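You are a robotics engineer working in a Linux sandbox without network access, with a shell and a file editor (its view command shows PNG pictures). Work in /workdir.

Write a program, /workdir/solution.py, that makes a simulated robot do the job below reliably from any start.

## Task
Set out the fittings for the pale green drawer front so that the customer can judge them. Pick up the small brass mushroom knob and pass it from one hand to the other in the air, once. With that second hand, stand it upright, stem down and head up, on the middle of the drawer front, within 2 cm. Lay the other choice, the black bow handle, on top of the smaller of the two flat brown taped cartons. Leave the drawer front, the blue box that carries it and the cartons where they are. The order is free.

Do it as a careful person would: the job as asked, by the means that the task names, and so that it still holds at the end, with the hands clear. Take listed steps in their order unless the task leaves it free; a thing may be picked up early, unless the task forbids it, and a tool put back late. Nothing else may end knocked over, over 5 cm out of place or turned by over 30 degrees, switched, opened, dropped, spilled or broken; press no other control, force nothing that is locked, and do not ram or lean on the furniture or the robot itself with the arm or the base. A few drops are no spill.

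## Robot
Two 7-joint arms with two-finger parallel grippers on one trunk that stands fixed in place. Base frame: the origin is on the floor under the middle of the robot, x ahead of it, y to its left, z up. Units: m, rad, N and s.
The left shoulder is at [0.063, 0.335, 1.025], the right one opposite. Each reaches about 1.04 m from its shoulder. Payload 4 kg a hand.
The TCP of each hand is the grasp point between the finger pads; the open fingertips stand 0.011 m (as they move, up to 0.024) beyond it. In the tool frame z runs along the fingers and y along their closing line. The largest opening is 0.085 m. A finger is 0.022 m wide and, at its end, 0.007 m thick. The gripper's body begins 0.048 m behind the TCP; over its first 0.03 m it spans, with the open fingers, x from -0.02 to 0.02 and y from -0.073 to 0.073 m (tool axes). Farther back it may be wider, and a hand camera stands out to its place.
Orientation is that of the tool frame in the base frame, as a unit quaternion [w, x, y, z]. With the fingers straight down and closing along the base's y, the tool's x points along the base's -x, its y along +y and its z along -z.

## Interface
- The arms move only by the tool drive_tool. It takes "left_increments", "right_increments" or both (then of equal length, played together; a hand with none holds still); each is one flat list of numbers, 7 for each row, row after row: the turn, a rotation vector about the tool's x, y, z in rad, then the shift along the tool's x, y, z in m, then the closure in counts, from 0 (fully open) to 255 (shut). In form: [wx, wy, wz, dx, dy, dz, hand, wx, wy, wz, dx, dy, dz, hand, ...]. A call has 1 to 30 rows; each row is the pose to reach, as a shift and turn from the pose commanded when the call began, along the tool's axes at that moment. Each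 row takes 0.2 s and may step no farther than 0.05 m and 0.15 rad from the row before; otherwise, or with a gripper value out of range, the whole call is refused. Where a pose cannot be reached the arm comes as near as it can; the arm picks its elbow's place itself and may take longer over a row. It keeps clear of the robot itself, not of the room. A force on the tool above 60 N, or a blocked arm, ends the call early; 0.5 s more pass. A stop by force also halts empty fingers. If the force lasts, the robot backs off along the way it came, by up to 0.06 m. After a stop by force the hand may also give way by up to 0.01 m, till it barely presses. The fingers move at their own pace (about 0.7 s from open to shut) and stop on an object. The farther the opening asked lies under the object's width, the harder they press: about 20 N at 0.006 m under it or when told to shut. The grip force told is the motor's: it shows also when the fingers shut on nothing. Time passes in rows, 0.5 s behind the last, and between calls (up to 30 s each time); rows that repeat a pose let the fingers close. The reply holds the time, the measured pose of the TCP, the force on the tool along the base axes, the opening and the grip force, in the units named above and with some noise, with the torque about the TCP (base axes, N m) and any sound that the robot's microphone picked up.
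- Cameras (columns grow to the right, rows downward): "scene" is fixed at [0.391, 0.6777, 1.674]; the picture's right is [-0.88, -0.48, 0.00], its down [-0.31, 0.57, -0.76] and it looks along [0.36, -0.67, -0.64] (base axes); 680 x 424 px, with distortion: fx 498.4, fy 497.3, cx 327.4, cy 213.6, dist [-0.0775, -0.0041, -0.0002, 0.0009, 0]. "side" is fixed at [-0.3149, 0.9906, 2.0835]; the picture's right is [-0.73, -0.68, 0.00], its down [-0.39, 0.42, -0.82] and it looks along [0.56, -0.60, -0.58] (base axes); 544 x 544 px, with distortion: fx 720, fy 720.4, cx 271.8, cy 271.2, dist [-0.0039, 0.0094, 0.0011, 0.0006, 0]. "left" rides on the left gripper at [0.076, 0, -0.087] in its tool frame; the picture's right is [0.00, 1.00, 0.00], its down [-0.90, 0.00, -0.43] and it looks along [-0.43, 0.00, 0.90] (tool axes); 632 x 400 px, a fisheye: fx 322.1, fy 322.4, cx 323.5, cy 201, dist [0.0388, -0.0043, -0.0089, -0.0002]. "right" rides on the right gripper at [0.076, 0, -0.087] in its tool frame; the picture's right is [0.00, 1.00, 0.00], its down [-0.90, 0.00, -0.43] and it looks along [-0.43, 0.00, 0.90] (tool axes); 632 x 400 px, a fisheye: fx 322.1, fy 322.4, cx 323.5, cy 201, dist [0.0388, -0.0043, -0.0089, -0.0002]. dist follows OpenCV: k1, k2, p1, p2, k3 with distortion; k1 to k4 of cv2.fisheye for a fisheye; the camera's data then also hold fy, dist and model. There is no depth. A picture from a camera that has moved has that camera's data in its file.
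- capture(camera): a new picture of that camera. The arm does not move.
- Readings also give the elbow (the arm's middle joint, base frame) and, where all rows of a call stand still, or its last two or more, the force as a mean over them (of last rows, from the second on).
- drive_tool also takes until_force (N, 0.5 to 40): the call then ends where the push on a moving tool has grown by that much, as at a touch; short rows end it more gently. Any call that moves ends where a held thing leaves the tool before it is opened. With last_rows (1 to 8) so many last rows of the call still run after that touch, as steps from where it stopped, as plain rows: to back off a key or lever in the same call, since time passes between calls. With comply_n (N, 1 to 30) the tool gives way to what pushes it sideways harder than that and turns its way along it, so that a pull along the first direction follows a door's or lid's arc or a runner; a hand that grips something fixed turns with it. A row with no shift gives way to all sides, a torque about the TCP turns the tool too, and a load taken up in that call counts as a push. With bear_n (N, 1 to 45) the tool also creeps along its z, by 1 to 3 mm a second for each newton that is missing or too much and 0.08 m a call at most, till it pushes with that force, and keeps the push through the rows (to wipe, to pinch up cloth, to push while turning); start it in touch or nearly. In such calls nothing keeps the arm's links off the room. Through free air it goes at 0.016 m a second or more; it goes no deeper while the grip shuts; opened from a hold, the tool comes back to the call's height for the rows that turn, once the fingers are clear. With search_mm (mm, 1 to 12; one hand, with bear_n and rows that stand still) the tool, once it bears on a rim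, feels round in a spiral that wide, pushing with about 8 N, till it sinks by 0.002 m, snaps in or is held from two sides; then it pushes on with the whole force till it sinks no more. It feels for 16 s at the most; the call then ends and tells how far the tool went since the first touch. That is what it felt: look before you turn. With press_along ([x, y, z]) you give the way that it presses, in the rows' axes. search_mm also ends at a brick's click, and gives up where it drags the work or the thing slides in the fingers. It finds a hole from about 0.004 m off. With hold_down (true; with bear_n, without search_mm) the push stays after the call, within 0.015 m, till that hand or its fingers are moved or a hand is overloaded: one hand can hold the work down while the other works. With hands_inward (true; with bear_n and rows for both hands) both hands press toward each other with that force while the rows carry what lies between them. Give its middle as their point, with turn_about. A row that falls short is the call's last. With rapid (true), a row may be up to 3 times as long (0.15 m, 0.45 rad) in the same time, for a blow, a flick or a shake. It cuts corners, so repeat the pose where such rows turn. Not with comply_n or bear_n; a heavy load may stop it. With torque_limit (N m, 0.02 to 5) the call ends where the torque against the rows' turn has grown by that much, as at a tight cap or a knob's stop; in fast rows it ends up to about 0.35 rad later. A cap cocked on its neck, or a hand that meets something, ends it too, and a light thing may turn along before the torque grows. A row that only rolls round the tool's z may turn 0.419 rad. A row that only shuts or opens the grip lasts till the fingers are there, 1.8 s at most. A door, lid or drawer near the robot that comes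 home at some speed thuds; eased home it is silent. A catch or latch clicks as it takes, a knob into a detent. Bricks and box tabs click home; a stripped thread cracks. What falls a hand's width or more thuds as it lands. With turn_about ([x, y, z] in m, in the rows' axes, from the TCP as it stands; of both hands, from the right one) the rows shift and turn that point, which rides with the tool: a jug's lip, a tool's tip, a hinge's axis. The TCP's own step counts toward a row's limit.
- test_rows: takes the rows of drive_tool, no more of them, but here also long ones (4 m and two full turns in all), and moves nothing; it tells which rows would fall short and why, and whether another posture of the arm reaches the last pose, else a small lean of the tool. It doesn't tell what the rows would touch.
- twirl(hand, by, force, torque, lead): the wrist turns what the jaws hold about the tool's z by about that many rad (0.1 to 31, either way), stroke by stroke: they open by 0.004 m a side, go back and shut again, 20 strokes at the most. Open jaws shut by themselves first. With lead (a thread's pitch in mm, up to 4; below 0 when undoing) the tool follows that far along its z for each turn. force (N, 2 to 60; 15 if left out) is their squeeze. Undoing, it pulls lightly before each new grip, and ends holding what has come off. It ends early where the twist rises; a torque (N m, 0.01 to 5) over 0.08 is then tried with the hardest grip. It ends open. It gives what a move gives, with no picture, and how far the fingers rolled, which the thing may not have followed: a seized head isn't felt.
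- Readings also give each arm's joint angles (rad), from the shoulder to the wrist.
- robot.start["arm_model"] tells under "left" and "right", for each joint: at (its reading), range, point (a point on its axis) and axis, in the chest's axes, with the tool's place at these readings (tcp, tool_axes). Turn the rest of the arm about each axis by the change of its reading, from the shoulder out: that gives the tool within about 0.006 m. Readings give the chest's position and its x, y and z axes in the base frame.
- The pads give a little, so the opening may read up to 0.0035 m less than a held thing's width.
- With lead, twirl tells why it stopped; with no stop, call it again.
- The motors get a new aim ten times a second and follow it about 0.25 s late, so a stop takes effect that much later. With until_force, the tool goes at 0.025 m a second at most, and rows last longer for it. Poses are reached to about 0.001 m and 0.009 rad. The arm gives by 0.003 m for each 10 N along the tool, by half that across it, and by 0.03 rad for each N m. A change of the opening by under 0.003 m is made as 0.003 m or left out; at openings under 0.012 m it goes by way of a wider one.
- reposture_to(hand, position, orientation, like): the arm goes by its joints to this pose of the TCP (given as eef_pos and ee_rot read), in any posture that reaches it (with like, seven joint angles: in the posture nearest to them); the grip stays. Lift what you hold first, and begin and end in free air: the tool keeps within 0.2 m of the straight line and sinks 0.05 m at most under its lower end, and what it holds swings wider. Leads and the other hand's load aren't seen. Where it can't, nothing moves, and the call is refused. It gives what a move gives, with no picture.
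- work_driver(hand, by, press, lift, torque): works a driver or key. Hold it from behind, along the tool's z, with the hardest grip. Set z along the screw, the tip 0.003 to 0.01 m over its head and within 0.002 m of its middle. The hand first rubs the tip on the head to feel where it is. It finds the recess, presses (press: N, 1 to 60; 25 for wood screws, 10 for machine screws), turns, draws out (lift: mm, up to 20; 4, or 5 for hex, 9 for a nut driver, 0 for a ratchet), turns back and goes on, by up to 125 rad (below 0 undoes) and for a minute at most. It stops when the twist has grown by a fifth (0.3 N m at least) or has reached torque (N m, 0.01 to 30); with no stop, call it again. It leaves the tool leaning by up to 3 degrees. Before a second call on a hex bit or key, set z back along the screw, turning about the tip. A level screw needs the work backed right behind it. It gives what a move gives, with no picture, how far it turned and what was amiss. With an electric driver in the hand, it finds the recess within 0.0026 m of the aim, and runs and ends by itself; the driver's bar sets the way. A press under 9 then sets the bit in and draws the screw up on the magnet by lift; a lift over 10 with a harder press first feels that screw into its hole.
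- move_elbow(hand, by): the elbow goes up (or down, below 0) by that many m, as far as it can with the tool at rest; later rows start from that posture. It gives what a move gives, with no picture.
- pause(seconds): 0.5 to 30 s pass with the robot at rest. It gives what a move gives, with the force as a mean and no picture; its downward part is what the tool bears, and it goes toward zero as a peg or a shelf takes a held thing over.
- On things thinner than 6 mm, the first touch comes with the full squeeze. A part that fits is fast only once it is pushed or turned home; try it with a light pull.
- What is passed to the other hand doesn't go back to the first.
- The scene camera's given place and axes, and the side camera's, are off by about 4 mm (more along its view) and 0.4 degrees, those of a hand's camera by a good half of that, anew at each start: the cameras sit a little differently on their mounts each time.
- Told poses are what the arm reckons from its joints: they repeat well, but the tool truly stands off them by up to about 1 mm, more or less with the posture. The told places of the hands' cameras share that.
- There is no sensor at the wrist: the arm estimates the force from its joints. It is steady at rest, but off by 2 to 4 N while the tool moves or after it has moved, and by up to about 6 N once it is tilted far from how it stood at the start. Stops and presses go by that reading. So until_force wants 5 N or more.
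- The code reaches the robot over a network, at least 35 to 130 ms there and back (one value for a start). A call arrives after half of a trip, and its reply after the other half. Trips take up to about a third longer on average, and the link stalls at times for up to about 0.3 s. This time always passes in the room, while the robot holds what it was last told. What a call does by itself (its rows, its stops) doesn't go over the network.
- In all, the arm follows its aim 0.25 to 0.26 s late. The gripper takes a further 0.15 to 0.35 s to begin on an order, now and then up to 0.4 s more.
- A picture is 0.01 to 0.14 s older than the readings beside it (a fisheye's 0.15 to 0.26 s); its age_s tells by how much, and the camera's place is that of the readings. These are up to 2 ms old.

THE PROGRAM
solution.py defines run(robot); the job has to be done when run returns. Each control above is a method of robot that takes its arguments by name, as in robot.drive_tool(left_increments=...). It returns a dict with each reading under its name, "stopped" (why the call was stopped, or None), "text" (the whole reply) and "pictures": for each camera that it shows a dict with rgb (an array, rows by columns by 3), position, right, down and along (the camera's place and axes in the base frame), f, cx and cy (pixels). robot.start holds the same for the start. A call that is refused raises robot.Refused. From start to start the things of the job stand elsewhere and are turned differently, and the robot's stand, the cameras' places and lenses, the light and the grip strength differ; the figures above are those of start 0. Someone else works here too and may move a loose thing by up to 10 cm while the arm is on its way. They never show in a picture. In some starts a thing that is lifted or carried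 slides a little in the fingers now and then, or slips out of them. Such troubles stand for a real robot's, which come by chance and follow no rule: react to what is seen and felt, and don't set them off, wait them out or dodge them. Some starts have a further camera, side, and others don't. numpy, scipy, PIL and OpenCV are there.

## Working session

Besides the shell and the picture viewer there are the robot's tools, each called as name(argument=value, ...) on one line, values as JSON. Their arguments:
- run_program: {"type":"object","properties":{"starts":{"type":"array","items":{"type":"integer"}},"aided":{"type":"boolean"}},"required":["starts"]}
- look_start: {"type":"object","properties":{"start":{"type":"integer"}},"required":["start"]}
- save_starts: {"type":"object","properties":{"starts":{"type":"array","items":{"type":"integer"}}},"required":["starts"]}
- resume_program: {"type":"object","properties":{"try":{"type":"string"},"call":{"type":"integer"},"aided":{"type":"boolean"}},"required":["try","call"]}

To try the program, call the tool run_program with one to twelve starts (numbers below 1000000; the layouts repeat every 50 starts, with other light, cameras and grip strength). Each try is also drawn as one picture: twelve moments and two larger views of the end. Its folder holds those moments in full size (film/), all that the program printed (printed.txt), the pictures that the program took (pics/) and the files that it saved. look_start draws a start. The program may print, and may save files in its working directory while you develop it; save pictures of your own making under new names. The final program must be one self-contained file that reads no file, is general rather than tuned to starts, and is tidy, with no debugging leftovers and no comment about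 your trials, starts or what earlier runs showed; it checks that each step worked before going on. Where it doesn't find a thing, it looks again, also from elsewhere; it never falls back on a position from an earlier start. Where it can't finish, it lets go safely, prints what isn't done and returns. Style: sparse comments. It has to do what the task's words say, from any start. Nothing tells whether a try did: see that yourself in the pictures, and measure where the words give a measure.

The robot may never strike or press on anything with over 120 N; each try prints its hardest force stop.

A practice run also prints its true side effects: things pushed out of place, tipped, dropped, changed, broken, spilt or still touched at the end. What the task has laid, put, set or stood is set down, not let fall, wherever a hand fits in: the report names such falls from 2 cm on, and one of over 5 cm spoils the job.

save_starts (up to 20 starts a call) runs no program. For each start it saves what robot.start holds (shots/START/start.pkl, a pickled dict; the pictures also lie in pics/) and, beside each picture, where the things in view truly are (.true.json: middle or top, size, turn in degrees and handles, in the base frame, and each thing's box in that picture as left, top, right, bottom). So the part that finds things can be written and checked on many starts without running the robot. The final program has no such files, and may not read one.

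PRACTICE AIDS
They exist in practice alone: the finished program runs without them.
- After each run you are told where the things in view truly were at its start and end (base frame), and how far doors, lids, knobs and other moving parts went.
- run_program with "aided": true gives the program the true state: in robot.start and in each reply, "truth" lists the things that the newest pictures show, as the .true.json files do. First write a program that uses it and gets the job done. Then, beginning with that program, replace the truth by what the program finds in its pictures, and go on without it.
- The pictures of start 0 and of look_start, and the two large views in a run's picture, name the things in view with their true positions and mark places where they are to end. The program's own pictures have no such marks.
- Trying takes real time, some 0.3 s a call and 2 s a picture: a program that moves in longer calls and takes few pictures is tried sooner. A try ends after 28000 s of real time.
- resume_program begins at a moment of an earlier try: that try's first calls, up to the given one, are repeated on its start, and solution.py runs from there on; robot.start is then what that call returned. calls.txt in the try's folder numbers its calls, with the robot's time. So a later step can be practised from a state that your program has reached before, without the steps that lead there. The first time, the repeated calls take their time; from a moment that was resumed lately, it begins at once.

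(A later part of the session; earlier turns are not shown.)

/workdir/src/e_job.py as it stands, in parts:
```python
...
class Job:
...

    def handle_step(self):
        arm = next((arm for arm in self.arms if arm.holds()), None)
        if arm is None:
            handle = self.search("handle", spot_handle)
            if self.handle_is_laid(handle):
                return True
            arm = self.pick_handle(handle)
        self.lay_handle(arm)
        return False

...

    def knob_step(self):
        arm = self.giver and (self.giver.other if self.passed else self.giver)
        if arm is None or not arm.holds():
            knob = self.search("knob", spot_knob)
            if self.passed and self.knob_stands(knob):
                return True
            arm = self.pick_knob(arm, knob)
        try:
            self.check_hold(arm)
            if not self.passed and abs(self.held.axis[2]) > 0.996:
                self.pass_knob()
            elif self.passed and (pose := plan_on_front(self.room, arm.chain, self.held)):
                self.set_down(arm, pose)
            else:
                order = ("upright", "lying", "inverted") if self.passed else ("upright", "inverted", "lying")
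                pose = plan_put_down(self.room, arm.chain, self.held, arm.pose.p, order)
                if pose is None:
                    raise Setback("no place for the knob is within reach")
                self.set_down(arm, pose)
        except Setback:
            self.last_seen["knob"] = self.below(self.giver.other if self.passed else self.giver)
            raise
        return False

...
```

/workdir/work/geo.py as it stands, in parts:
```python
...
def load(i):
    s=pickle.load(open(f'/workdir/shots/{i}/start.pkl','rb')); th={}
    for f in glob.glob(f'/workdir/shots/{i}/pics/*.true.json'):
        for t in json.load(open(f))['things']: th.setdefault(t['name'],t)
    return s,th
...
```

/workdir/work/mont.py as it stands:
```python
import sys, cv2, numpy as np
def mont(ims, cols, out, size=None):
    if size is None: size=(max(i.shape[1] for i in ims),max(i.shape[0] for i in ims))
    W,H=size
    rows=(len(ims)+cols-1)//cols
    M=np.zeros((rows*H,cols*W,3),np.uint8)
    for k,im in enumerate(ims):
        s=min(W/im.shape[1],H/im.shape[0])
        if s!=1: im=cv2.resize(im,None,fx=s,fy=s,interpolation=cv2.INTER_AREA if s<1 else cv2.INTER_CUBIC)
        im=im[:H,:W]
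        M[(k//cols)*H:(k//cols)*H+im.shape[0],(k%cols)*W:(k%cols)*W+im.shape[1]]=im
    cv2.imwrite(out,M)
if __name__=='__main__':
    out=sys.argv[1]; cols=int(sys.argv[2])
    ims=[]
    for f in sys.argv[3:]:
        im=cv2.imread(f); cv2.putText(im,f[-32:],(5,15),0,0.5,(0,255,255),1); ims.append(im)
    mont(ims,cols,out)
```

```bash
cd /workdir && sed -e 's/knob_step//; s/handle_step//' runs/009_start0/printed.txt | cut -c1-190 | head -150
```

```text
1 t8 L unwind<survey<_run_code 0 [0.438, 0.391, 1.275] q [-0.2, -0.3, -0.0, 1.6, -0.0, 1.1, 0.0] w85.3 F [1.5, 0.0, -0.8]   
2 t16 R unwind<survey<_run_code 0 [0.438, -0.392, 1.275] q [-0.2, -0.3, -0.0, 1.6, -0.0, 1.1, 0.0] w85.3 F [3.4, 0.0, 0.3]   
3 capture scene fixed_views<survey<_run_code 
4 capture side fixed_views<survey<_run_code 
5 capture left look<survey<_run_code 
6 capture right look<survey<_run_code 
7 capture left look<search< 
8 t19 R jaws<close_in<pick_handle< 1 [0.438, -0.392, 1.275] q [-0.2, -0.3, -0.0, 1.6, -0.0, 1.1, 0.0] w42.5 F [3.4, 0.0, 0.3]   
9 t22 R travel<go<close_in<pick_handle 14 [0.488, -0.595, 0.95] q [0.0, 0.3, 0.6, 2.2, 0.8, 0.0, -1.1] w42.5 F [3.4, -1.8, 1.0]   
10 capture right look<close_in<pick_handle< 
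11 t24 R line<close_in<pick_handle< 5 [0.507, -0.612, 0.92] q [0.0, 0.4, 0.6, 2.2, 0.8, -0.1, -1.1] w42.5 F [2.1, -1.5, 1.3]   
12 capture right look<close_in<pick_handle< 
Setback: the handle has moved
13 t26 R back_off 6 [0.479, -0.586, 0.966] q [0.1, 0.2, 0.6, 2.2, 0.8, 0.1, -1.1] w42.5 F [3.8, -0.7, 0.6]   
14 t28 R travel<go<look_at 5 [0.505, -0.652, 1.032] q [-0.9, 0.3, -0.4, 1.8, 0.2, 0.6, -0.2] w42.5 F [2.7, -0.2, 1.2]   
15 capture right look<look_at<search< 
16 t29 R jaws<close_in<pick_handle< 1 [0.505, -0.653, 1.032] q [-0.9, 0.3, -0.4, 1.8, 0.2, 0.6, -0.2] w42.5 F [2.6, -0.2, 1.3]   
17 t30 R travel<go<close_in<pick_handle 5 [0.54, -0.668, 0.95] q [-0.4, 0.4, 0.2, 2.0, 0.6, 0.1, -0.8] w42.5 F [3.6, -1.1, 1.4]   
18 capture right look<close_in<pick_handle< 
19 t32 R line<close_in<pick_handle< 5 [0.558, -0.686, 0.919] q [-0.4, 0.5, 0.2, 1.9, 0.6, 0.1, -0.8] w42.5 F [3.4, -0.9, 2.6]   
20 capture right look<close_in<pick_handle< 
21 t34 R touch<close_in<pick_handle< 9 [0.572, -0.7, 0.896] q [-0.4, 0.6, 0.2, 1.9, 0.6, 0.0, -0.8] w42.5 F [2.3, -2.5, 1.0]   
22 capture right look<close_in<pick_handle< 
23 t36 R jaws<grip<pick_handle< 1 [0.572, -0.7, 0.896] q [-0.4, 0.6, 0.2, 1.9, 0.6, 0.0, -0.8] w8.8 F [2.2, -2.8, 1.5]   
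24 t37 R grip<pick_handle< 2 [0.572, -0.7, 0.896] q [-0.4, 0.6, 0.2, 1.9, 0.6, 0.0, -0.8] w8.8 F [2.2, -2.4, 0.9]   
25 t39 R line<pick_handle< 6 [0.572, -0.7, 0.922] q [-0.5, 0.5, 0.2, 1.8, 0.6, 0.1, -0.8] w8.8 F [2.8, -0.7, -0.4]   
26 t42 R travel<go<lay_handle< 30 [0.653, -0.55, 0.986] q [-0.3, 0.4, -0.1, 1.7, 0.6, 0.3, -0.7] w0.0 F [2.2, -1.5, 1.2] stopped in row 11 (right hand): the held thing left the tool; the com
Setback: right hand: stopped in row 11 (right hand): the held thing left the tool; the commanded pose is now the measured one
27 t44 R jaws<back_off 1 [0.653, -0.55, 0.986] q [-0.3, 0.4, -0.1, 1.7, 0.6, 0.3, -0.7] w44.0 F [2.5, -1.2, 1.5]   
28 t45 R travel<go<look_at 5 [0.576, -0.522, 1.036] q [-0.7, 0.3, -0.5, 1.8, 0.3, 0.6, -0.2] w44.0 F [2.8, -1.2, 0.6]   
29 capture right look<look_at<search< 
30 t47 R jaws<close_in<pick_handle< 1 [0.576, -0.523, 1.036] q [-0.7, 0.3, -0.5, 1.8, 0.3, 0.6, -0.2] w41.3 F [2.8, -1.2, 0.7]   
31 t49 R travel<go<close_in<pick_handle 5 [0.6, -0.552, 0.951] q [-0.2, 0.4, 0.2, 2.0, 0.7, 0.1, -0.9] w41.3 F [4.0, -1.9, 1.1]   
32 capture right look<close_in<pick_handle< 
33 t50 R line<close_in<pick_handle< 5 [0.622, -0.564, 0.92] q [-0.2, 0.5, 0.2, 1.9, 0.7, 0.1, -0.9] w41.3 F [1.6, -1.2, 1.1]   
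34 capture right look<close_in<pick_handle< 
35 t52 R touch<close_in<pick_handle< 9 [0.638, -0.575, 0.896] q [-0.2, 0.6, 0.2, 1.9, 0.7, 0.0, -0.9] w41.3 F [1.7, -1.5, 1.4]   
36 capture right look<close_in<pick_handle< 
37 t54 R jaws<grip<pick_handle< 1 [0.638, -0.575, 0.896] q [-0.2, 0.6, 0.2, 1.9, 0.7, 0.0, -0.9] w8.8 F [2.0, -2.0, 1.5]   
38 t55 R grip<pick_handle< 2 [0.638, -0.575, 0.897] q [-0.2, 0.6, 0.2, 1.9, 0.7, 0.0, -0.9] w8.8 F [2.2, -1.9, 1.5]   
39 t57 R line<pick_handle< 6 [0.638, -0.574, 0.922] q [-0.2, 0.5, 0.1, 1.8, 0.7, 0.1, -0.9] w8.8 F [1.6, -1.0, -0.4]   
40 t64 R travel<go<lay_handle< 30 [0.874, -0.142, 1.027] q [0.1, 0.9, -0.5, 0.8, 0.6, 0.8, -0.3] w8.8 F [0.8, -2.8, 0.3]   
41 t65 R travel<go<lay_handle< 4 [0.898, -0.097, 1.027] q [0.2, 1.1, -0.5, 0.5, 0.5, 1.0, -0.1] w8.8 F [2.0, -1.4, 0.1]   
42 t66 R line<lay_handle< 4 [0.899, -0.097, 1.01] q [0.1, 1.1, -0.5, 0.5, 0.5, 0.9, -0.2] w8.8 F [1.7, -0.5, -0.6]   
43 t68 R touch<lay_handle< 6 [0.899, -0.097, 1.004] q [0.1, 1.1, -0.5, 0.6, 0.5, 0.9, -0.2] w8.8 F [1.4, -0.8, 4.6]   
44 t70 R jaws<release<lay_handle< 1 [0.899, -0.097, 1.004] q [0.1, 1.1, -0.5, 0.6, 0.5, 0.9, -0.2] w30.5 F [2.4, -0.8, 1.4]   
45 t72 R line<release<lay_handle< 6 [0.88, -0.102, 1.024] q [0.1, 1.0, -0.5, 0.7, 0.5, 0.9, -0.2] w30.5 F [1.9, -2.9, -1.3]   
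46 t73 R line<release<lay_handle< 4 [0.856, -0.11, 1.054] q [0.1, 0.9, -0.5, 0.8, 0.5, 0.9, -0.2] w30.5 F [1.6, -1.0, -0.2]   
47 t75 R travel<go<look_at 5 [0.776, -0.133, 1.102] q [0.0, 0.5, -0.4, 1.4, 0.6, 0.4, -0.4] w30.5 F [2.1, -1.8, 0.2]   
48 capture right look<look_at<search< 
handle True
49 capture left look<search< 
50 t77 L jaws<close_in<pick_knob< 1 [0.438, 0.391, 1.275] q [-0.2, -0.3, -0.0, 1.6, -0.0, 1.1, 0.0] w44.5 F [2.8, 0.2, 0.3]   
51 t81 R rest<go<close_in<pick_knob 17 [0.438, -0.391, 1.275] q [-0.5, -0.3, -0.2, 1.6, -0.2, 1.1, 0.2] w30.5 F [2.7, -1.2, 0.6]   
52 t86 L travel<go<close_in<pick_knob 20 [0.915, 0.264, 1.041] q [-0.2, 0.9, -0.3, 0.9, -0.5, 0.6, 0.9] w44.5 F [1.8, -0.4, -0.4]   
53 capture left look<close_in<pick_knob< 
54 t87 L line<close_in<pick_knob< 5 [0.944, 0.248, 1.018] q [-0.1, 1.0, -0.2, 0.7, -0.5, 0.6, 0.9] w44.5 F [1.5, 0.6, 1.3]   
55 capture left look<close_in<pick_knob< 
56 t90 L touch<close_in<pick_knob< 9 [0.965, 0.236, 1.001] q [-0.1, 1.1, -0.2, 0.6, -0.5, 0.7, 0.9] w44.5 F [2.1, 0.0, 1.3]   
57 capture left look<close_in<pick_knob< 
58 t91 L jaws<grip<pick_knob< 1 [0.965, 0.236, 1.002] q [-0.1, 1.1, -0.2, 0.6, -0.5, 0.7, 0.9] w31.5 F [2.1, 0.0, 1.4]   
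59 t92 L grip<pick_knob< 2 [0.965, 0.236, 1.002] q [-0.1, 1.1, -0.2, 0.6, -0.5, 0.7, 0.9] w31.5 F [2.1, 0.0, 1.4]   
60 t94 L line<pick_knob< 5 [0.966, 0.236, 1.016] q [-0.1, 1.1, -0.2, 0.6, -0.5, 0.7, 0.8] w31.5 F [3.2, -2.1, -1.9]   
61 capture left look<check_hold< 
   DEV held [-8.   0.1 18.9] believed [ 0.9 -0.2 13. ] tilt 2 believed 0.0
62 t98 L travel<go<set_down< 19 [0.728, 0.291, 0.98] q [-0.7, 0.7, -0.9, 1.8, -0.6, -0.0, 1.2] w0.0 F [2.6, -0.9, -0.7] stopped in row 17 (left hand): the held thing left the tool; the comma
Setback: left hand: stopped in row 17 (left hand): the held thing left the tool; the commanded pose is now the measured one
63 t99 L jaws<back_off 1 [0.728, 0.291, 0.979] q [-0.7, 0.7, -0.9, 1.8, -0.6, -0.0, 1.2] w44.0 F [1.1, -2.2, -0.6]   
64 t101 L back_off 6 [0.683, 0.312, 1.014] q [-0.9, 0.6, -1.0, 1.9, -0.6, 0.0, 1.2] w44.0 F [2.2, -1.4, -0.3]   
65 t102 R jaws<back_off 1 [0.438, -0.391, 1.275] q [-0.5, -0.3, -0.2, 1.6, -0.2, 1.1, 0.2] w44.5 F [2.6, -1.3, -0.5]   
66 t104 L travel<go<look_at 6 [0.624, 0.295, 1.069] q [0.3, 0.2, 0.3, 1.9, -0.2, 0.4, 0.2] w44.0 F [2.6, 0.3, 0.2]   
67 capture left look<look_at<search< 
68 t105 L jaws<close_in<pick_knob< 1 [0.624, 0.295, 1.068] q [0.3, 0.2, 0.3, 1.9, -0.2, 0.4, 0.2] w44.0 F [2.4, 0.2, 0.2]   
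69 t108 L travel<go<close_in<pick_knob 9 [0.737, 0.245, 1.015] q [0.1, 1.1, 0.3, 0.1, -0.2, 1.9, 0.0] w44.0 F [0.2, 1.6, -1.7]   
70 capture left look<close_in<pick_knob< 
71 t110 L line<close_in<pick_knob< 5 [0.737, 0.245, 0.974] q [0.2, 1.1, 0.3, 0.2, -0.2, 1.8, 0.0] w44.0 F [0.6, 1.8, -1.3]   
72 capture left look<close_in<pick_knob< 
73 t112 L touch<close_in<pick_knob< 9 [0.737, 0.245, 0.944] q [0.2, 1.1, 0.3, 0.4, -0.2, 1.7, 0.1] w44.0 F [0.2, 0.6, -0.6]   
74 capture left look<close_in<pick_knob< 
75 t114 L jaws<grip<pick_knob< 1 [0.737, 0.245, 0.945] q [0.2, 1.1, 0.3, 0.4, -0.2, 1.7, 0.1] w31.5 F [0.1, 0.6, -0.6]   
76 t115 L grip<pick_knob< 2 [0.737, 0.245, 0.945] q [0.2, 1.1, 0.3, 0.4, -0.2, 1.7, 0.1] w31.5 F [0.1, 0.6, -0.5]   
77 t116 L line<pick_knob< 5 [0.737, 0.245, 0.96] q [0.2, 1.1, 0.3, 0.4, -0.2, 1.7, 0.1] w31.5 F [-0.3, 2.3, -0.9]   
78 capture left look<check_hold< 
   DEV held [-0.9  0.2 18.7] believed [-0.3 -0.  18.7] tilt 180 believed 180.0
79 t118 R jaws<pass_knob< 1 [0.438, -0.391, 1.275] q [-0.5, -0.3, -0.2, 1.6, -0.2, 1.1, 0.2] w48.5 F [2.6, -0.6, 0.6]   
80 t124 L travel<go<pass_knob< 23 [0.844, 0.096, 1.128] q [-0.2, 1.1, -0.6, 0.7, -1.1, 1.1, 1.3] w30.7 F [2.4, -2.6, 1.1]   
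81 t128 R travel<pass_knob< 20 [0.77, 0.021, 1.164] q [0.0, 0.6, -0.6, 1.4, -0.4, 0.0, -1.0] w48.5 F [2.5, -2.6, -0.5]   
82 capture left look<check_hold<pass_knob< 
   DEV held [-3.6 -0.4 18.7] believed [-0.3 -0.  18.7] tilt 94 believed 94.3
83 t130 R line<pass_knob< 6 [0.811, 0.053, 1.144] q [0.1, 0.7, -0.5, 1.2, -0.4, 0.1, -1.0] w48.5 F [1.9, -3.1, 1.0]   
84 capture right look<pass_knob< 
85 t133 R touch<pass_knob< 10 [0.838, 0.072, 1.133] q [0.2, 0.8, -0.4, 1.1, -0.4, 0.1, -1.0] w48.5 F [2.1, -3.9, 1.0]   
86 t134 R jaws<grip<pass_knob< 1 [0.837, 0.072, 1.131] q [0.2, 0.8, -0.4, 1.1, -0.4, 0.1, -1.0] w30.7 F [-0.9, -4.0, 1.7]   
87 t135 R grip<pass_knob< 2 [0.837, 0.072, 1.131] q [0.2, 0.8, -0.4, 1.1, -0.4, 0.1, -1.0] w30.7 F [-0.9, -4.1, 1.7]   
88 capture right look<pass_knob< 
89 t136 L jaws<release<pass_knob< 1 [0.844, 0.096, 1.128] q [-0.2, 1.1, -0.6, 0.7, -1.1, 1.1, 1.4] w40.0 F [2.3, -1.9, 2.3]   
90 t138 L line<release<pass_knob< 6 [0.833, 0.124, 1.131] q [-0.3, 1.1, -0.6, 0.8, -1.1, 1.1, 1.4] w40.0 F [2.2, -0.7, 2.8]   
91 t139 L line<release<pass_knob< 4 [0.819, 0.161, 1.134] q [-0.4, 1.1, -0.6, 0.8, -1.1, 1.2, 1.4] w40.0 F [2.4, -3.0, 0.9]   
92 t144 L rest<pass_knob< 17 [0.438, 0.392, 1.274] q [-0.9, -0.3, -0.4, 1.6, -0.4, 1.1, 0.4] w40.0 F [1.9, 1.1, 0.7]   
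93 t146 L unwind<rest<pass_knob< 0 [0.439, 0.391, 1.274] q [-0.2, -0.3, 0.0, 1.6, -0.0, 1.1, 0.0] w40.0 F [1.4, 0.3, 1.3]   
94 capture right look<check_hold< 
   DEV held [ 2.8 -1.3 14.9] believed [ 2.7 -1.5 14.8] tilt 88 believed 94.3
95 t151 R travel<go<set_down< 25 [0.851, 0.069, 1.133] q [-0.1, 1.2, -1.3, 1.0, 0.6, 0.3, 0.2] w19.5 F [0.6, -2.4, 0.2] stopped in row 19 (right hand): the held thing left the tool; the comm
Setback: right hand: stopped in row 19 (right hand): the held thing left the tool; the commanded pose is now the measured one
96 capture right look<check_hold< 
   DEV held [-57.7 -53.1  37.9] believed [ 2.7 -1.5 14.8] tilt 180 believed 16.9
97 t153 R travel<go<set_down< 5 [0.863, 0.067, 1.103] q [-0.1, 1.3, -1.5, 0.8, 0.7, 0.4, 0.6] w0.0 F [0.7, -4.1, 2.6]   
Setback: the knob has slipped out
98 t154 R jaws<back_off 1 [0.863, 0.067, 1.103] q [-0.1, 1.3, -1.5, 0.8, 0.7, 0.4, 0.6] w43.5 F [0.6, -4.1, 2.7]   
99 t156 R back_off 6 [0.829, 0.019, 1.118] q [-0.3, 1.2, -1.5, 1.1, 0.7, 0.4, 0.5] w43.5 F [1.7, -2.8, 0.2]   
100 t161 R rest<go<look_at 21 [0.439, -0.392, 1.275] q [-2.2, 0.4, -2.5, 1.6, 0.6, 1.2, -0.5] w43.5 F [3.0, 0.0, 0.0]   
101 t168 R unwind<rest<go<look_at<search 0 [0.438, -0.392, 1.275] q [-0.2, -0.3, -0.0, 1.6, -0.0, 1.1, 0.0] w43.5 F [2.4, -0.6, 2.0]   
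102 t172 L travel<go<look_at 15 [0.739, 0.12, 1.193] q [0.1, 0.4, -0.3, 1.3, 0.2, 0.6, -0.2] w40.0 F [2.4, 0.5, 0.7]   
103 capture left look<look_at<search< 
104 t176 L rest<go<close_in<pick_knob 15 [0.438, 0.392, 1.275] q [-0.2, -0.3, 0.0, 1.6, -0.0, 1.1, 0.0] w40.0 F [1.9, -1.3, -0.3]   
105 t181 R travel<go<close_in<pick_knob 22 [0.739, 0.112, 1.11] q [0.5, 0.7, -0.5, 1.4, 1.9, 0.6, -1.8] w43.5 F [3.1, -2.5, 0.5]   
106 t182 R jaws<close_in<pick_knob< 1 [0.738, 0.112, 1.11] q [0.5, 0.7, -0.5, 1.4, 1.9, 0.6, -1.8] w43.5 F [3.1, -2.5, 0.6]   
107 capture right look<close_in<pick_knob< 
108 t183 R line<close_in<pick_knob< 5 [0.774, 0.122, 1.096] q [0.4, 0.8, -0.5, 1.2, 1.9, 0.6, -1.8] w43.5 F [2.4, -2.5, 1.0]   
109 capture right look<close_in<pick_knob< 
110 t186 R touch<close_in<pick_knob< 9 [0.801, 0.131, 1.086] q [0.5, 0.9, -0.5, 1.1, 1.8, 0.6, -1.7] w43.5 F [2.1, -2.6, 1.5]   
111 capture right look<close_in<pick_knob< 
112 t188 R jaws<grip<pick_knob< 1 [0.801, 0.131, 1.087] q [0.5, 0.9, -0.5, 1.1, 1.8, 0.6, -1.7] w31.5 F [2.1, -2.6, 1.5]   
113 t188 R grip<pick_knob< 2 [0.801, 0.131, 1.087] q [0.5, 0.9, -0.5, 1.1, 1.8, 0.6, -1.7] w31.5 F [2.2, -2.7, 1.6]   
114 t190 R line<pick_knob< 5 [0.801, 0.131, 1.101] q [0.5, 0.9, -0.5, 1.1, 1.8, 0.6, -1.6] w31.5 F [3.5, -2.7, -0.4]   
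115 capture right look<check_hold< 
   DEV held [-8.  -0.1 17. ] believed [-8.2  0.1 17.3] tilt 180 believed 179.9
116 t197 R travel<go<set_down< 30 [0.6, -0.22, 0.924] q [-0.2, 1.2, -1.0, 0.6, 0.5, 1.9, -0.9] w31.5 F [-1.6, 0.1, 1.6]   cpu 0.6
117 t198 R travel<go<set_down< 2 [0.595, -0.229, 0.91] q [-0.2, 1.3, -1.0, 0.6, 0.4, 2.0, -0.9] w31.5 F [-2.0, -1.0, 1.0]   
118 capture right look<check_hold<set_down< 
   DEV held [-7.6 -0.3 17.5] believed [-8.2  0.1 17.3] tilt 74 believed 74.0
119 t200 R line<set_down< 4 [0.595, -0.229, 0.899] q [-0.2, 1.3, -1.0, 0.6, 0.4, 1.9, -0.9] w31.5 F [-1.0, -0.8, 1.3]   
120 t201 R touch<set_down< 4 [0.595, -0.229, 0.895] q [-0.2, 1.3, -1.0, 0.6, 0.4, 1.9, -0.9] w31.5 F [-1.6, -1.1, 4.1]   
121 t202 R jaws<release<set_down< 1 [0.595, -0.229, 0.894] q [-0.2, 1.3, -1.0, 0.6, 0.4, 1.9, -0.9] w43.5 F [-1.6, -0.7, 3.1]   
122 t204 R line<release<set_down< 6 [0.61, -0.238, 0.918] q [-0.1, 1.3, -0.8, 0.4, 0.3, 2.1, -0.8] w43.5 F [-1.8, -0.4, 0.5]   
123 t205 R line<release<set_down< 4 [0.614, -0.241, 0.926] q [-0.1, 1.2, -0.6, 0.4, 0.1, 2.1, -0.8] w43.5 F [-1.8, -0.1, 1.9]  [('right hand out of reach, approached as far as the arm can', 
Setback: right hand: the arm fell short
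124 t205 R back_off 6 [0.614, -0.242, 0.929] q [-0.1, 1.2, -0.5, 0.4, 0.1, 2.1, -0.7] w43.5 F [-1.7, -0.2, 1.7]  [('right hand out of reach, approached as far as the arm can', 'row 1 (row 1:
125 t211 R line<rest<travel<go 6 [0.615, -0.245, 0.933] q [-0.1, 1.2, -0.5, 0.4, 0.1, 2.1, -0.7] w43.5 F [-1.7, -0.9, 1.7]  [('right hand out of reach, approached as far as the arm can', 'ro
Setback: right hand: the arm fell short
126 t217 R line<rest<travel<go 6 [0.617, -0.246, 0.936] q [-0.1, 1.2, -0.5, 0.4, 0.1, 2.1, -0.7] w43.5 F [-1.1, -0.2, 0.6]  [('right hand out of reach, approached as far as the arm can', 'ro
Setback: right hand: the arm fell short
127 t223 R line<rest<travel<go 6 [0.618, -0.248, 0.939] q [-0.1, 1.2, -0.5, 0.4, 0.1, 2.0, -0.7] w43.5 F [-1.3, 0.1, 0.1]  [('right hand out of reach, approached as far as the arm can', 'row
Setback: right hand: the arm fell short
128 t229 R line<rest<travel<go 6 [0.618, -0.248, 0.942] q [-0.1, 1.2, -0.5, 0.4, 0.1, 2.1, -0.7] w43.5 F [-1.7, 0.0, 0.9]  [('right hand out of reach, approached as far as the arm can', 'row
Setback: right hand: the arm fell short
129 t235 R line<rest<travel<go 6 [0.618, -0.25, 0.945] q [-0.1, 1.2, -0.5, 0.4, 0.1, 2.1, -0.7] w43.5 F [-1.7, -0.3, 1.5]  [('right hand out of reach, approached as far as the arm can', 'row
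Setback: right hand: the arm fell short
130 t241 R line<rest<travel<go 6 [0.619, -0.251, 0.948] q [-0.1, 1.2, -0.5, 0.4, 0.1, 2.1, -0.7] w43.5 F [-1.9, -1.3, 1.1]  [('right hand out of reach, approached as far as the arm can', 'ro
Setback: right hand: the arm fell short
```

View /workdir/runs/009_start0/film.png

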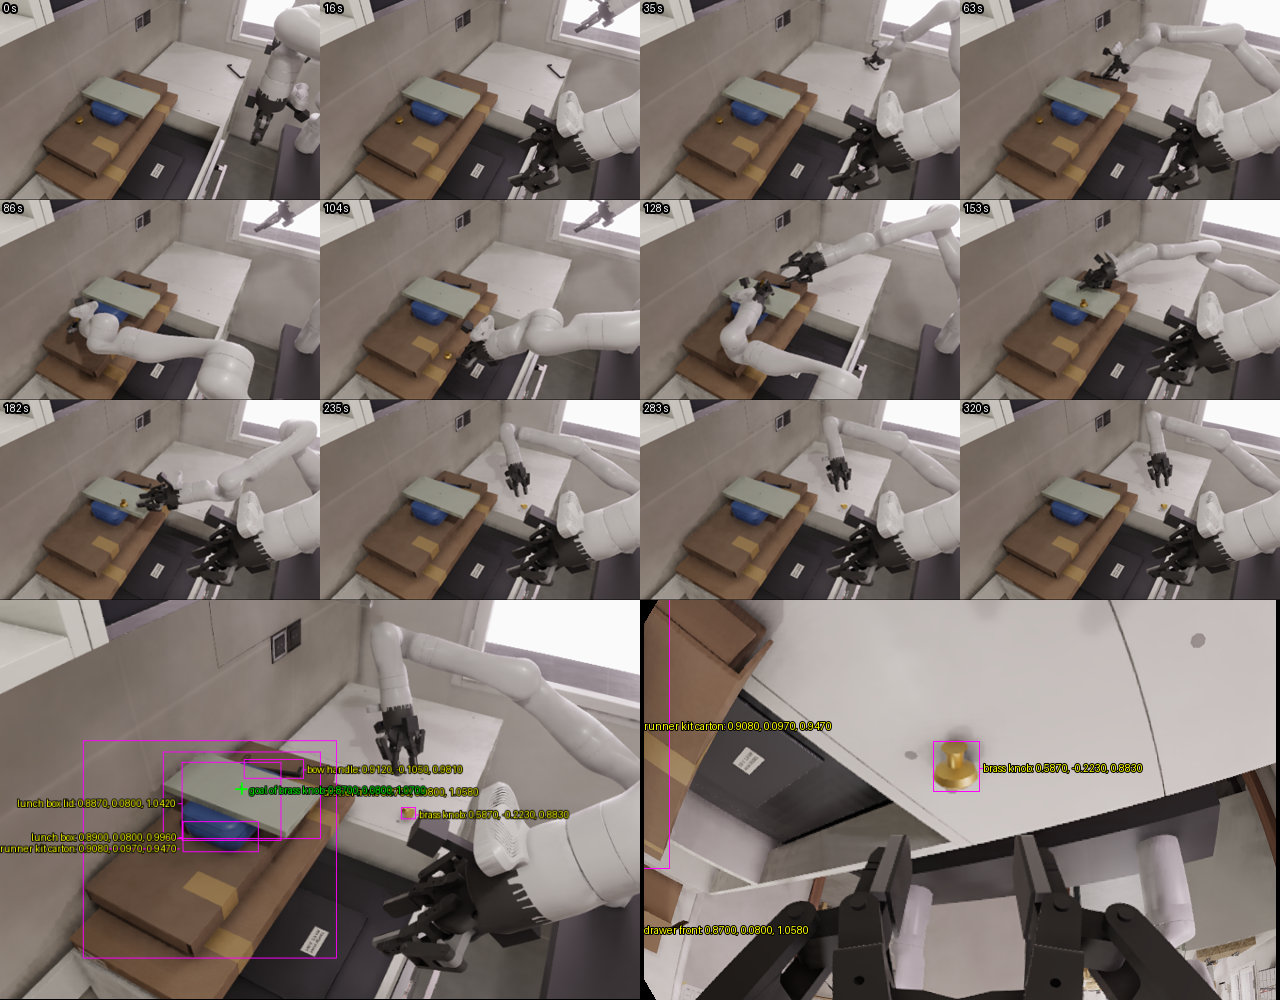

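```bash
cd /workdir && P=runs/009_start0/pics; ls runs/009_start0/film | head -20; python3 - <<'E'
import sys; sys.path.insert(0,'/workdir/work')
import cv2
from mont import mont
P='/workdir/runs/009_start0/pics/'
ims=[]
for n in '005_left 006_right 018_right 022_right 048_right 053_left 057_left 061_left 070_left 074_left 082_left 084_right 088_right 094_right 111_right 118_right'.split():
    im=cv2.imread(P+n+'.png'); cv2.putText(im,n,(5,15),0,.5,(0,255,255),1); ims.append(im)
mont(ims,4,'/workdir/work/m1.png',(474,300))
E
```

```text
00_0s.png
01_16s.png
02_35s.png
03_63s.png
04_86s.png
05_104s.png
06_128s.png
07_153s.png
08_182s.png
09_235s.png
10_283s.png
11_320s.png[ WARN:0@0.009] global loadsave.cpp:275 findDecoder imread_('/workdir/runs/009_start0/pics/005_left.png'): can't open/read file: check file path/integrity
[ WARN:0@0.009] global loadsave.cpp:275 findDecoder imread_('/workdir/runs/009_start0/pics/006_right.png'): can't open/read file: check file path/integrity
[ WARN:0@0.009] global loadsave.cpp:275 findDecoder imread_('/workdir/runs/009_start0/pics/018_right.png'): can't open/read file: check file path/integrity
[ WARN:0@0.018] global loadsave.cpp:275 findDecoder imread_('/workdir/runs/009_start0/pics/048_right.png'): can't open/read file: check file path/integrity
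[ WARN:0@0.018] global loadsave.cpp:275 findDecoder imread_('/workdir/runs/009_start0/pics/053_left.png'): can't open/read file: check file path/integrity
[ WARN:0@0.018] global loadsave.cpp:275 findDecoder imread_('/workdir/runs/009_start0/pics/057_left.png'): can't open/read file: check file path/integrity
[ WARN:0@0.018] global loadsave.cpp:275 findDecoder imread_('/workdir/runs/009_start0/pics/061_left.png'): can't open/read file: check file path/integrity
[ WARN:0@0.018] global loadsave.cpp:275 findDecoder imread_('/workdir/runs/009_start0/pics/070_left.png'): can't open/read file: check file path/integrity
[ WARN:0@0.036] global loadsave.cpp:275 findDecoder imread_('/workdir/runs/009_start0/pics/084_right.png'): can't open/read file: check file path/integrity
[ WARN:0@0.036] global loadsave.cpp:275 findDecoder imread_('/workdir/runs/009_start0/pics/088_right.png'): can't open/read file: check file path/integrity
[ WARN:0@0.036] global loadsave.cpp:275 findDecoder imread_('/workdir/runs/009_start0/pics/094_right.png'): can't open/read file: check file path/integrity
[ WARN:0@0.036] global loadsave.cpp:275 findDecoder imread_('/workdir/runs/009_start0/pics/111_right.png'): can't open/read file: check file path/integrity
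[ WARN:0@0.036] global loadsave.cpp:275 findDecoder imread_('/workdir/runs/009_start0/pics/118_right.png'): can't open/read file: check file path/integrity
Traceback (most recent call last):
  File "<stdin>", line 8, in <module>
  File "/workdir/work/mont.py", line 8, in mont
    s=min(W/im.shape[1],H/im.shape[0])
            ^^^^^^^^
AttributeError: 'NoneType' object has no attribute 'shape'
```

View /workdir/work/m1.png

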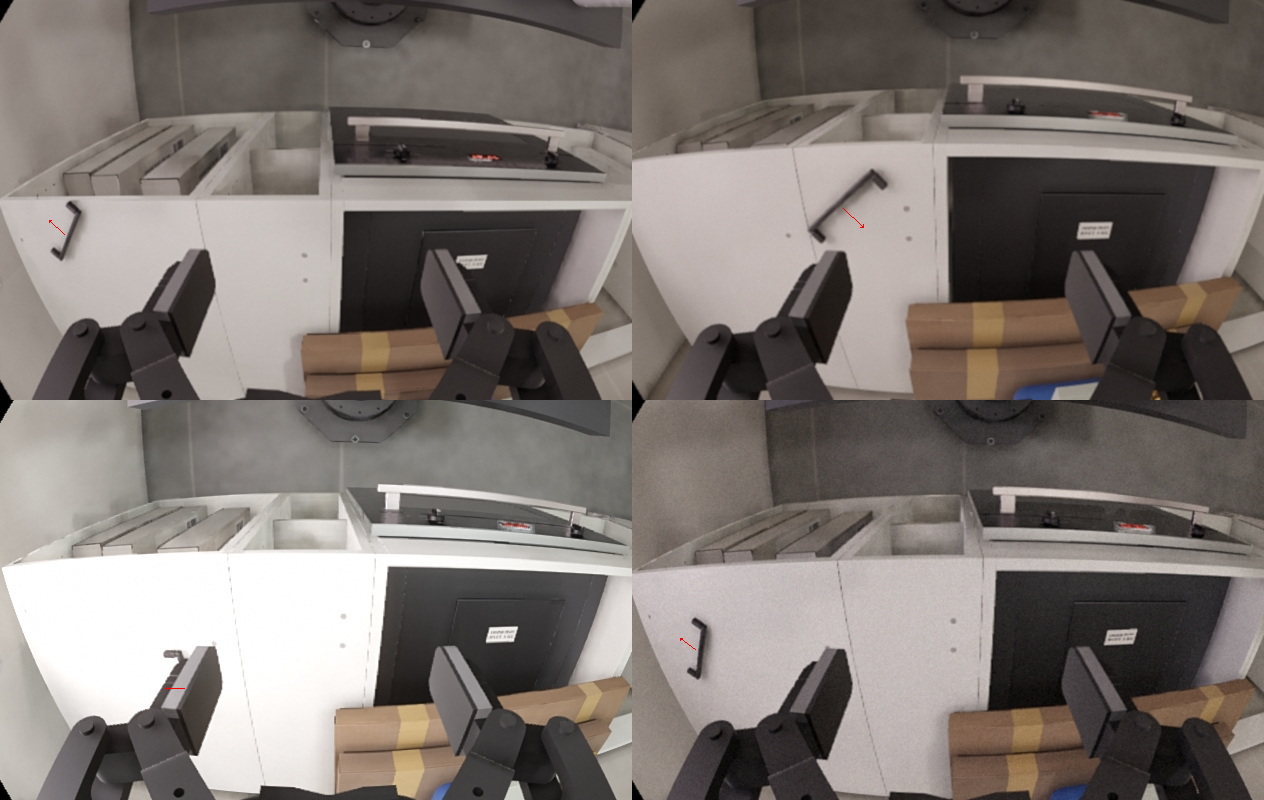

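```bash
cd /workdir && ls runs/009_start0/pics/*.png | xargs -n1 basename | tr '\n' ' '; head -20 runs/009_start0/calls.txt | cut -c1-120; cat runs/009_start0/pics/$(ls runs/009_start0/pics | grep left.json | sed -n 3p) | head -c 700
```

```text
000_left.png 000_right.png 000_scene.png 000_side.png 005_scene.png 006_side.png 007_left.png 008_right.png 009_left.png 013_right.png 015_right.png 019_right.png 022_right.png 024_right.png 027_right.png 035_right.png 039_right.png 041_right.png 043_right.png 058_right.png 059_left.png 065_left.png 067_left.png 069_left.png 074_left.png 082_left.png 085_left.png 087_left.png 090_left.png 094_left.png 100_left.png 102_right.png 107_right.png 114_right.png 116_right.png 126_left.png 131_right.png 133_right.png 135_right.png 139_right.png 143_right.png 1 8.1 s reposture_to
2 16.3 s reposture_to
3 16.3 s capture
4 16.4 s capture
5 16.5 s capture
6 16.5 s capture
7 16.6 s capture
8 18.6 s drive_tool
9 22.3 s drive_tool
10 22.3 s capture
11 23.9 s drive_tool
12 23.9 s capture
13 25.7 s drive_tool
14 27.7 s drive_tool
15 27.7 s capture
16 28.9 s drive_tool
17 30.5 s drive_tool
18 30.6 s capture
19 32.1 s drive_tool
20 32.2 s capture
{"position": [0.4375, 0.3898, 1.3901], "right": [0.1471, -0.9892, -0.0028], "down": [-0.9494, -0.1404, -0.2809], "along": [0.2775, 0.0439, -0.9597], "f": 322.1, "cx": 323.5, "cy": 201.0, "fy": 322.4, "dist": [0.0388, -0.0043, -0.0089, -0.0002], "model": "fisheye", "age_s": 0.191}
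```

```bash
cd /workdir && cat > work/data.py <<'E'
import sys; sys.path.insert(0,'/workdir/work')
import glob, pickle, os, cv2, numpy as np
from geo import loadpic
from mont import mont
def runlog(d):
    log=pickle.load(open(d+'/log.pkl','rb'))
    pngs=sorted((p for p in glob.glob(d+'/pics/*.png') if not os.path.basename(p).startswith('000')),key=lambda p:int(os.path.basename(p).split('_')[0]))
    pngs=pngs[len(pngs)-len(log):] if len(pngs)>len(log) else pngs
    for e,p in zip(log,pngs):
        assert p.endswith(e['camera']+'.png'),(d,p,e['camera']); e['png']=p; e['run']=d
    return [e for e in log if 'png' in e]
def rundir(n): return glob.glob('/workdir/runs/%03d_*'%n)[0]
if __name__=='__main__':
    log={e['n']:e for e in runlog(rundir(int(sys.argv[1])))}; ims=[]
    for n in eval(sys.argv[2]):
        im=cv2.imread(log[n]['png']); cv2.putText(im,'%d %s'%(n,log[n]['camera']),(5,20),0,.7,(0,255,255),2); ims.append(im)
    c=int(sys.argv[3]) if len(sys.argv)>3 else 4
    mont(ims,c,'/workdir/work/m1.png',(474,300) if c>3 else None)
E
python3 work/data.py 9 "[5,6,18,22,48,53,57,61,70,74,82,84,88,94,111,118]"
```

```text
(no output)
```

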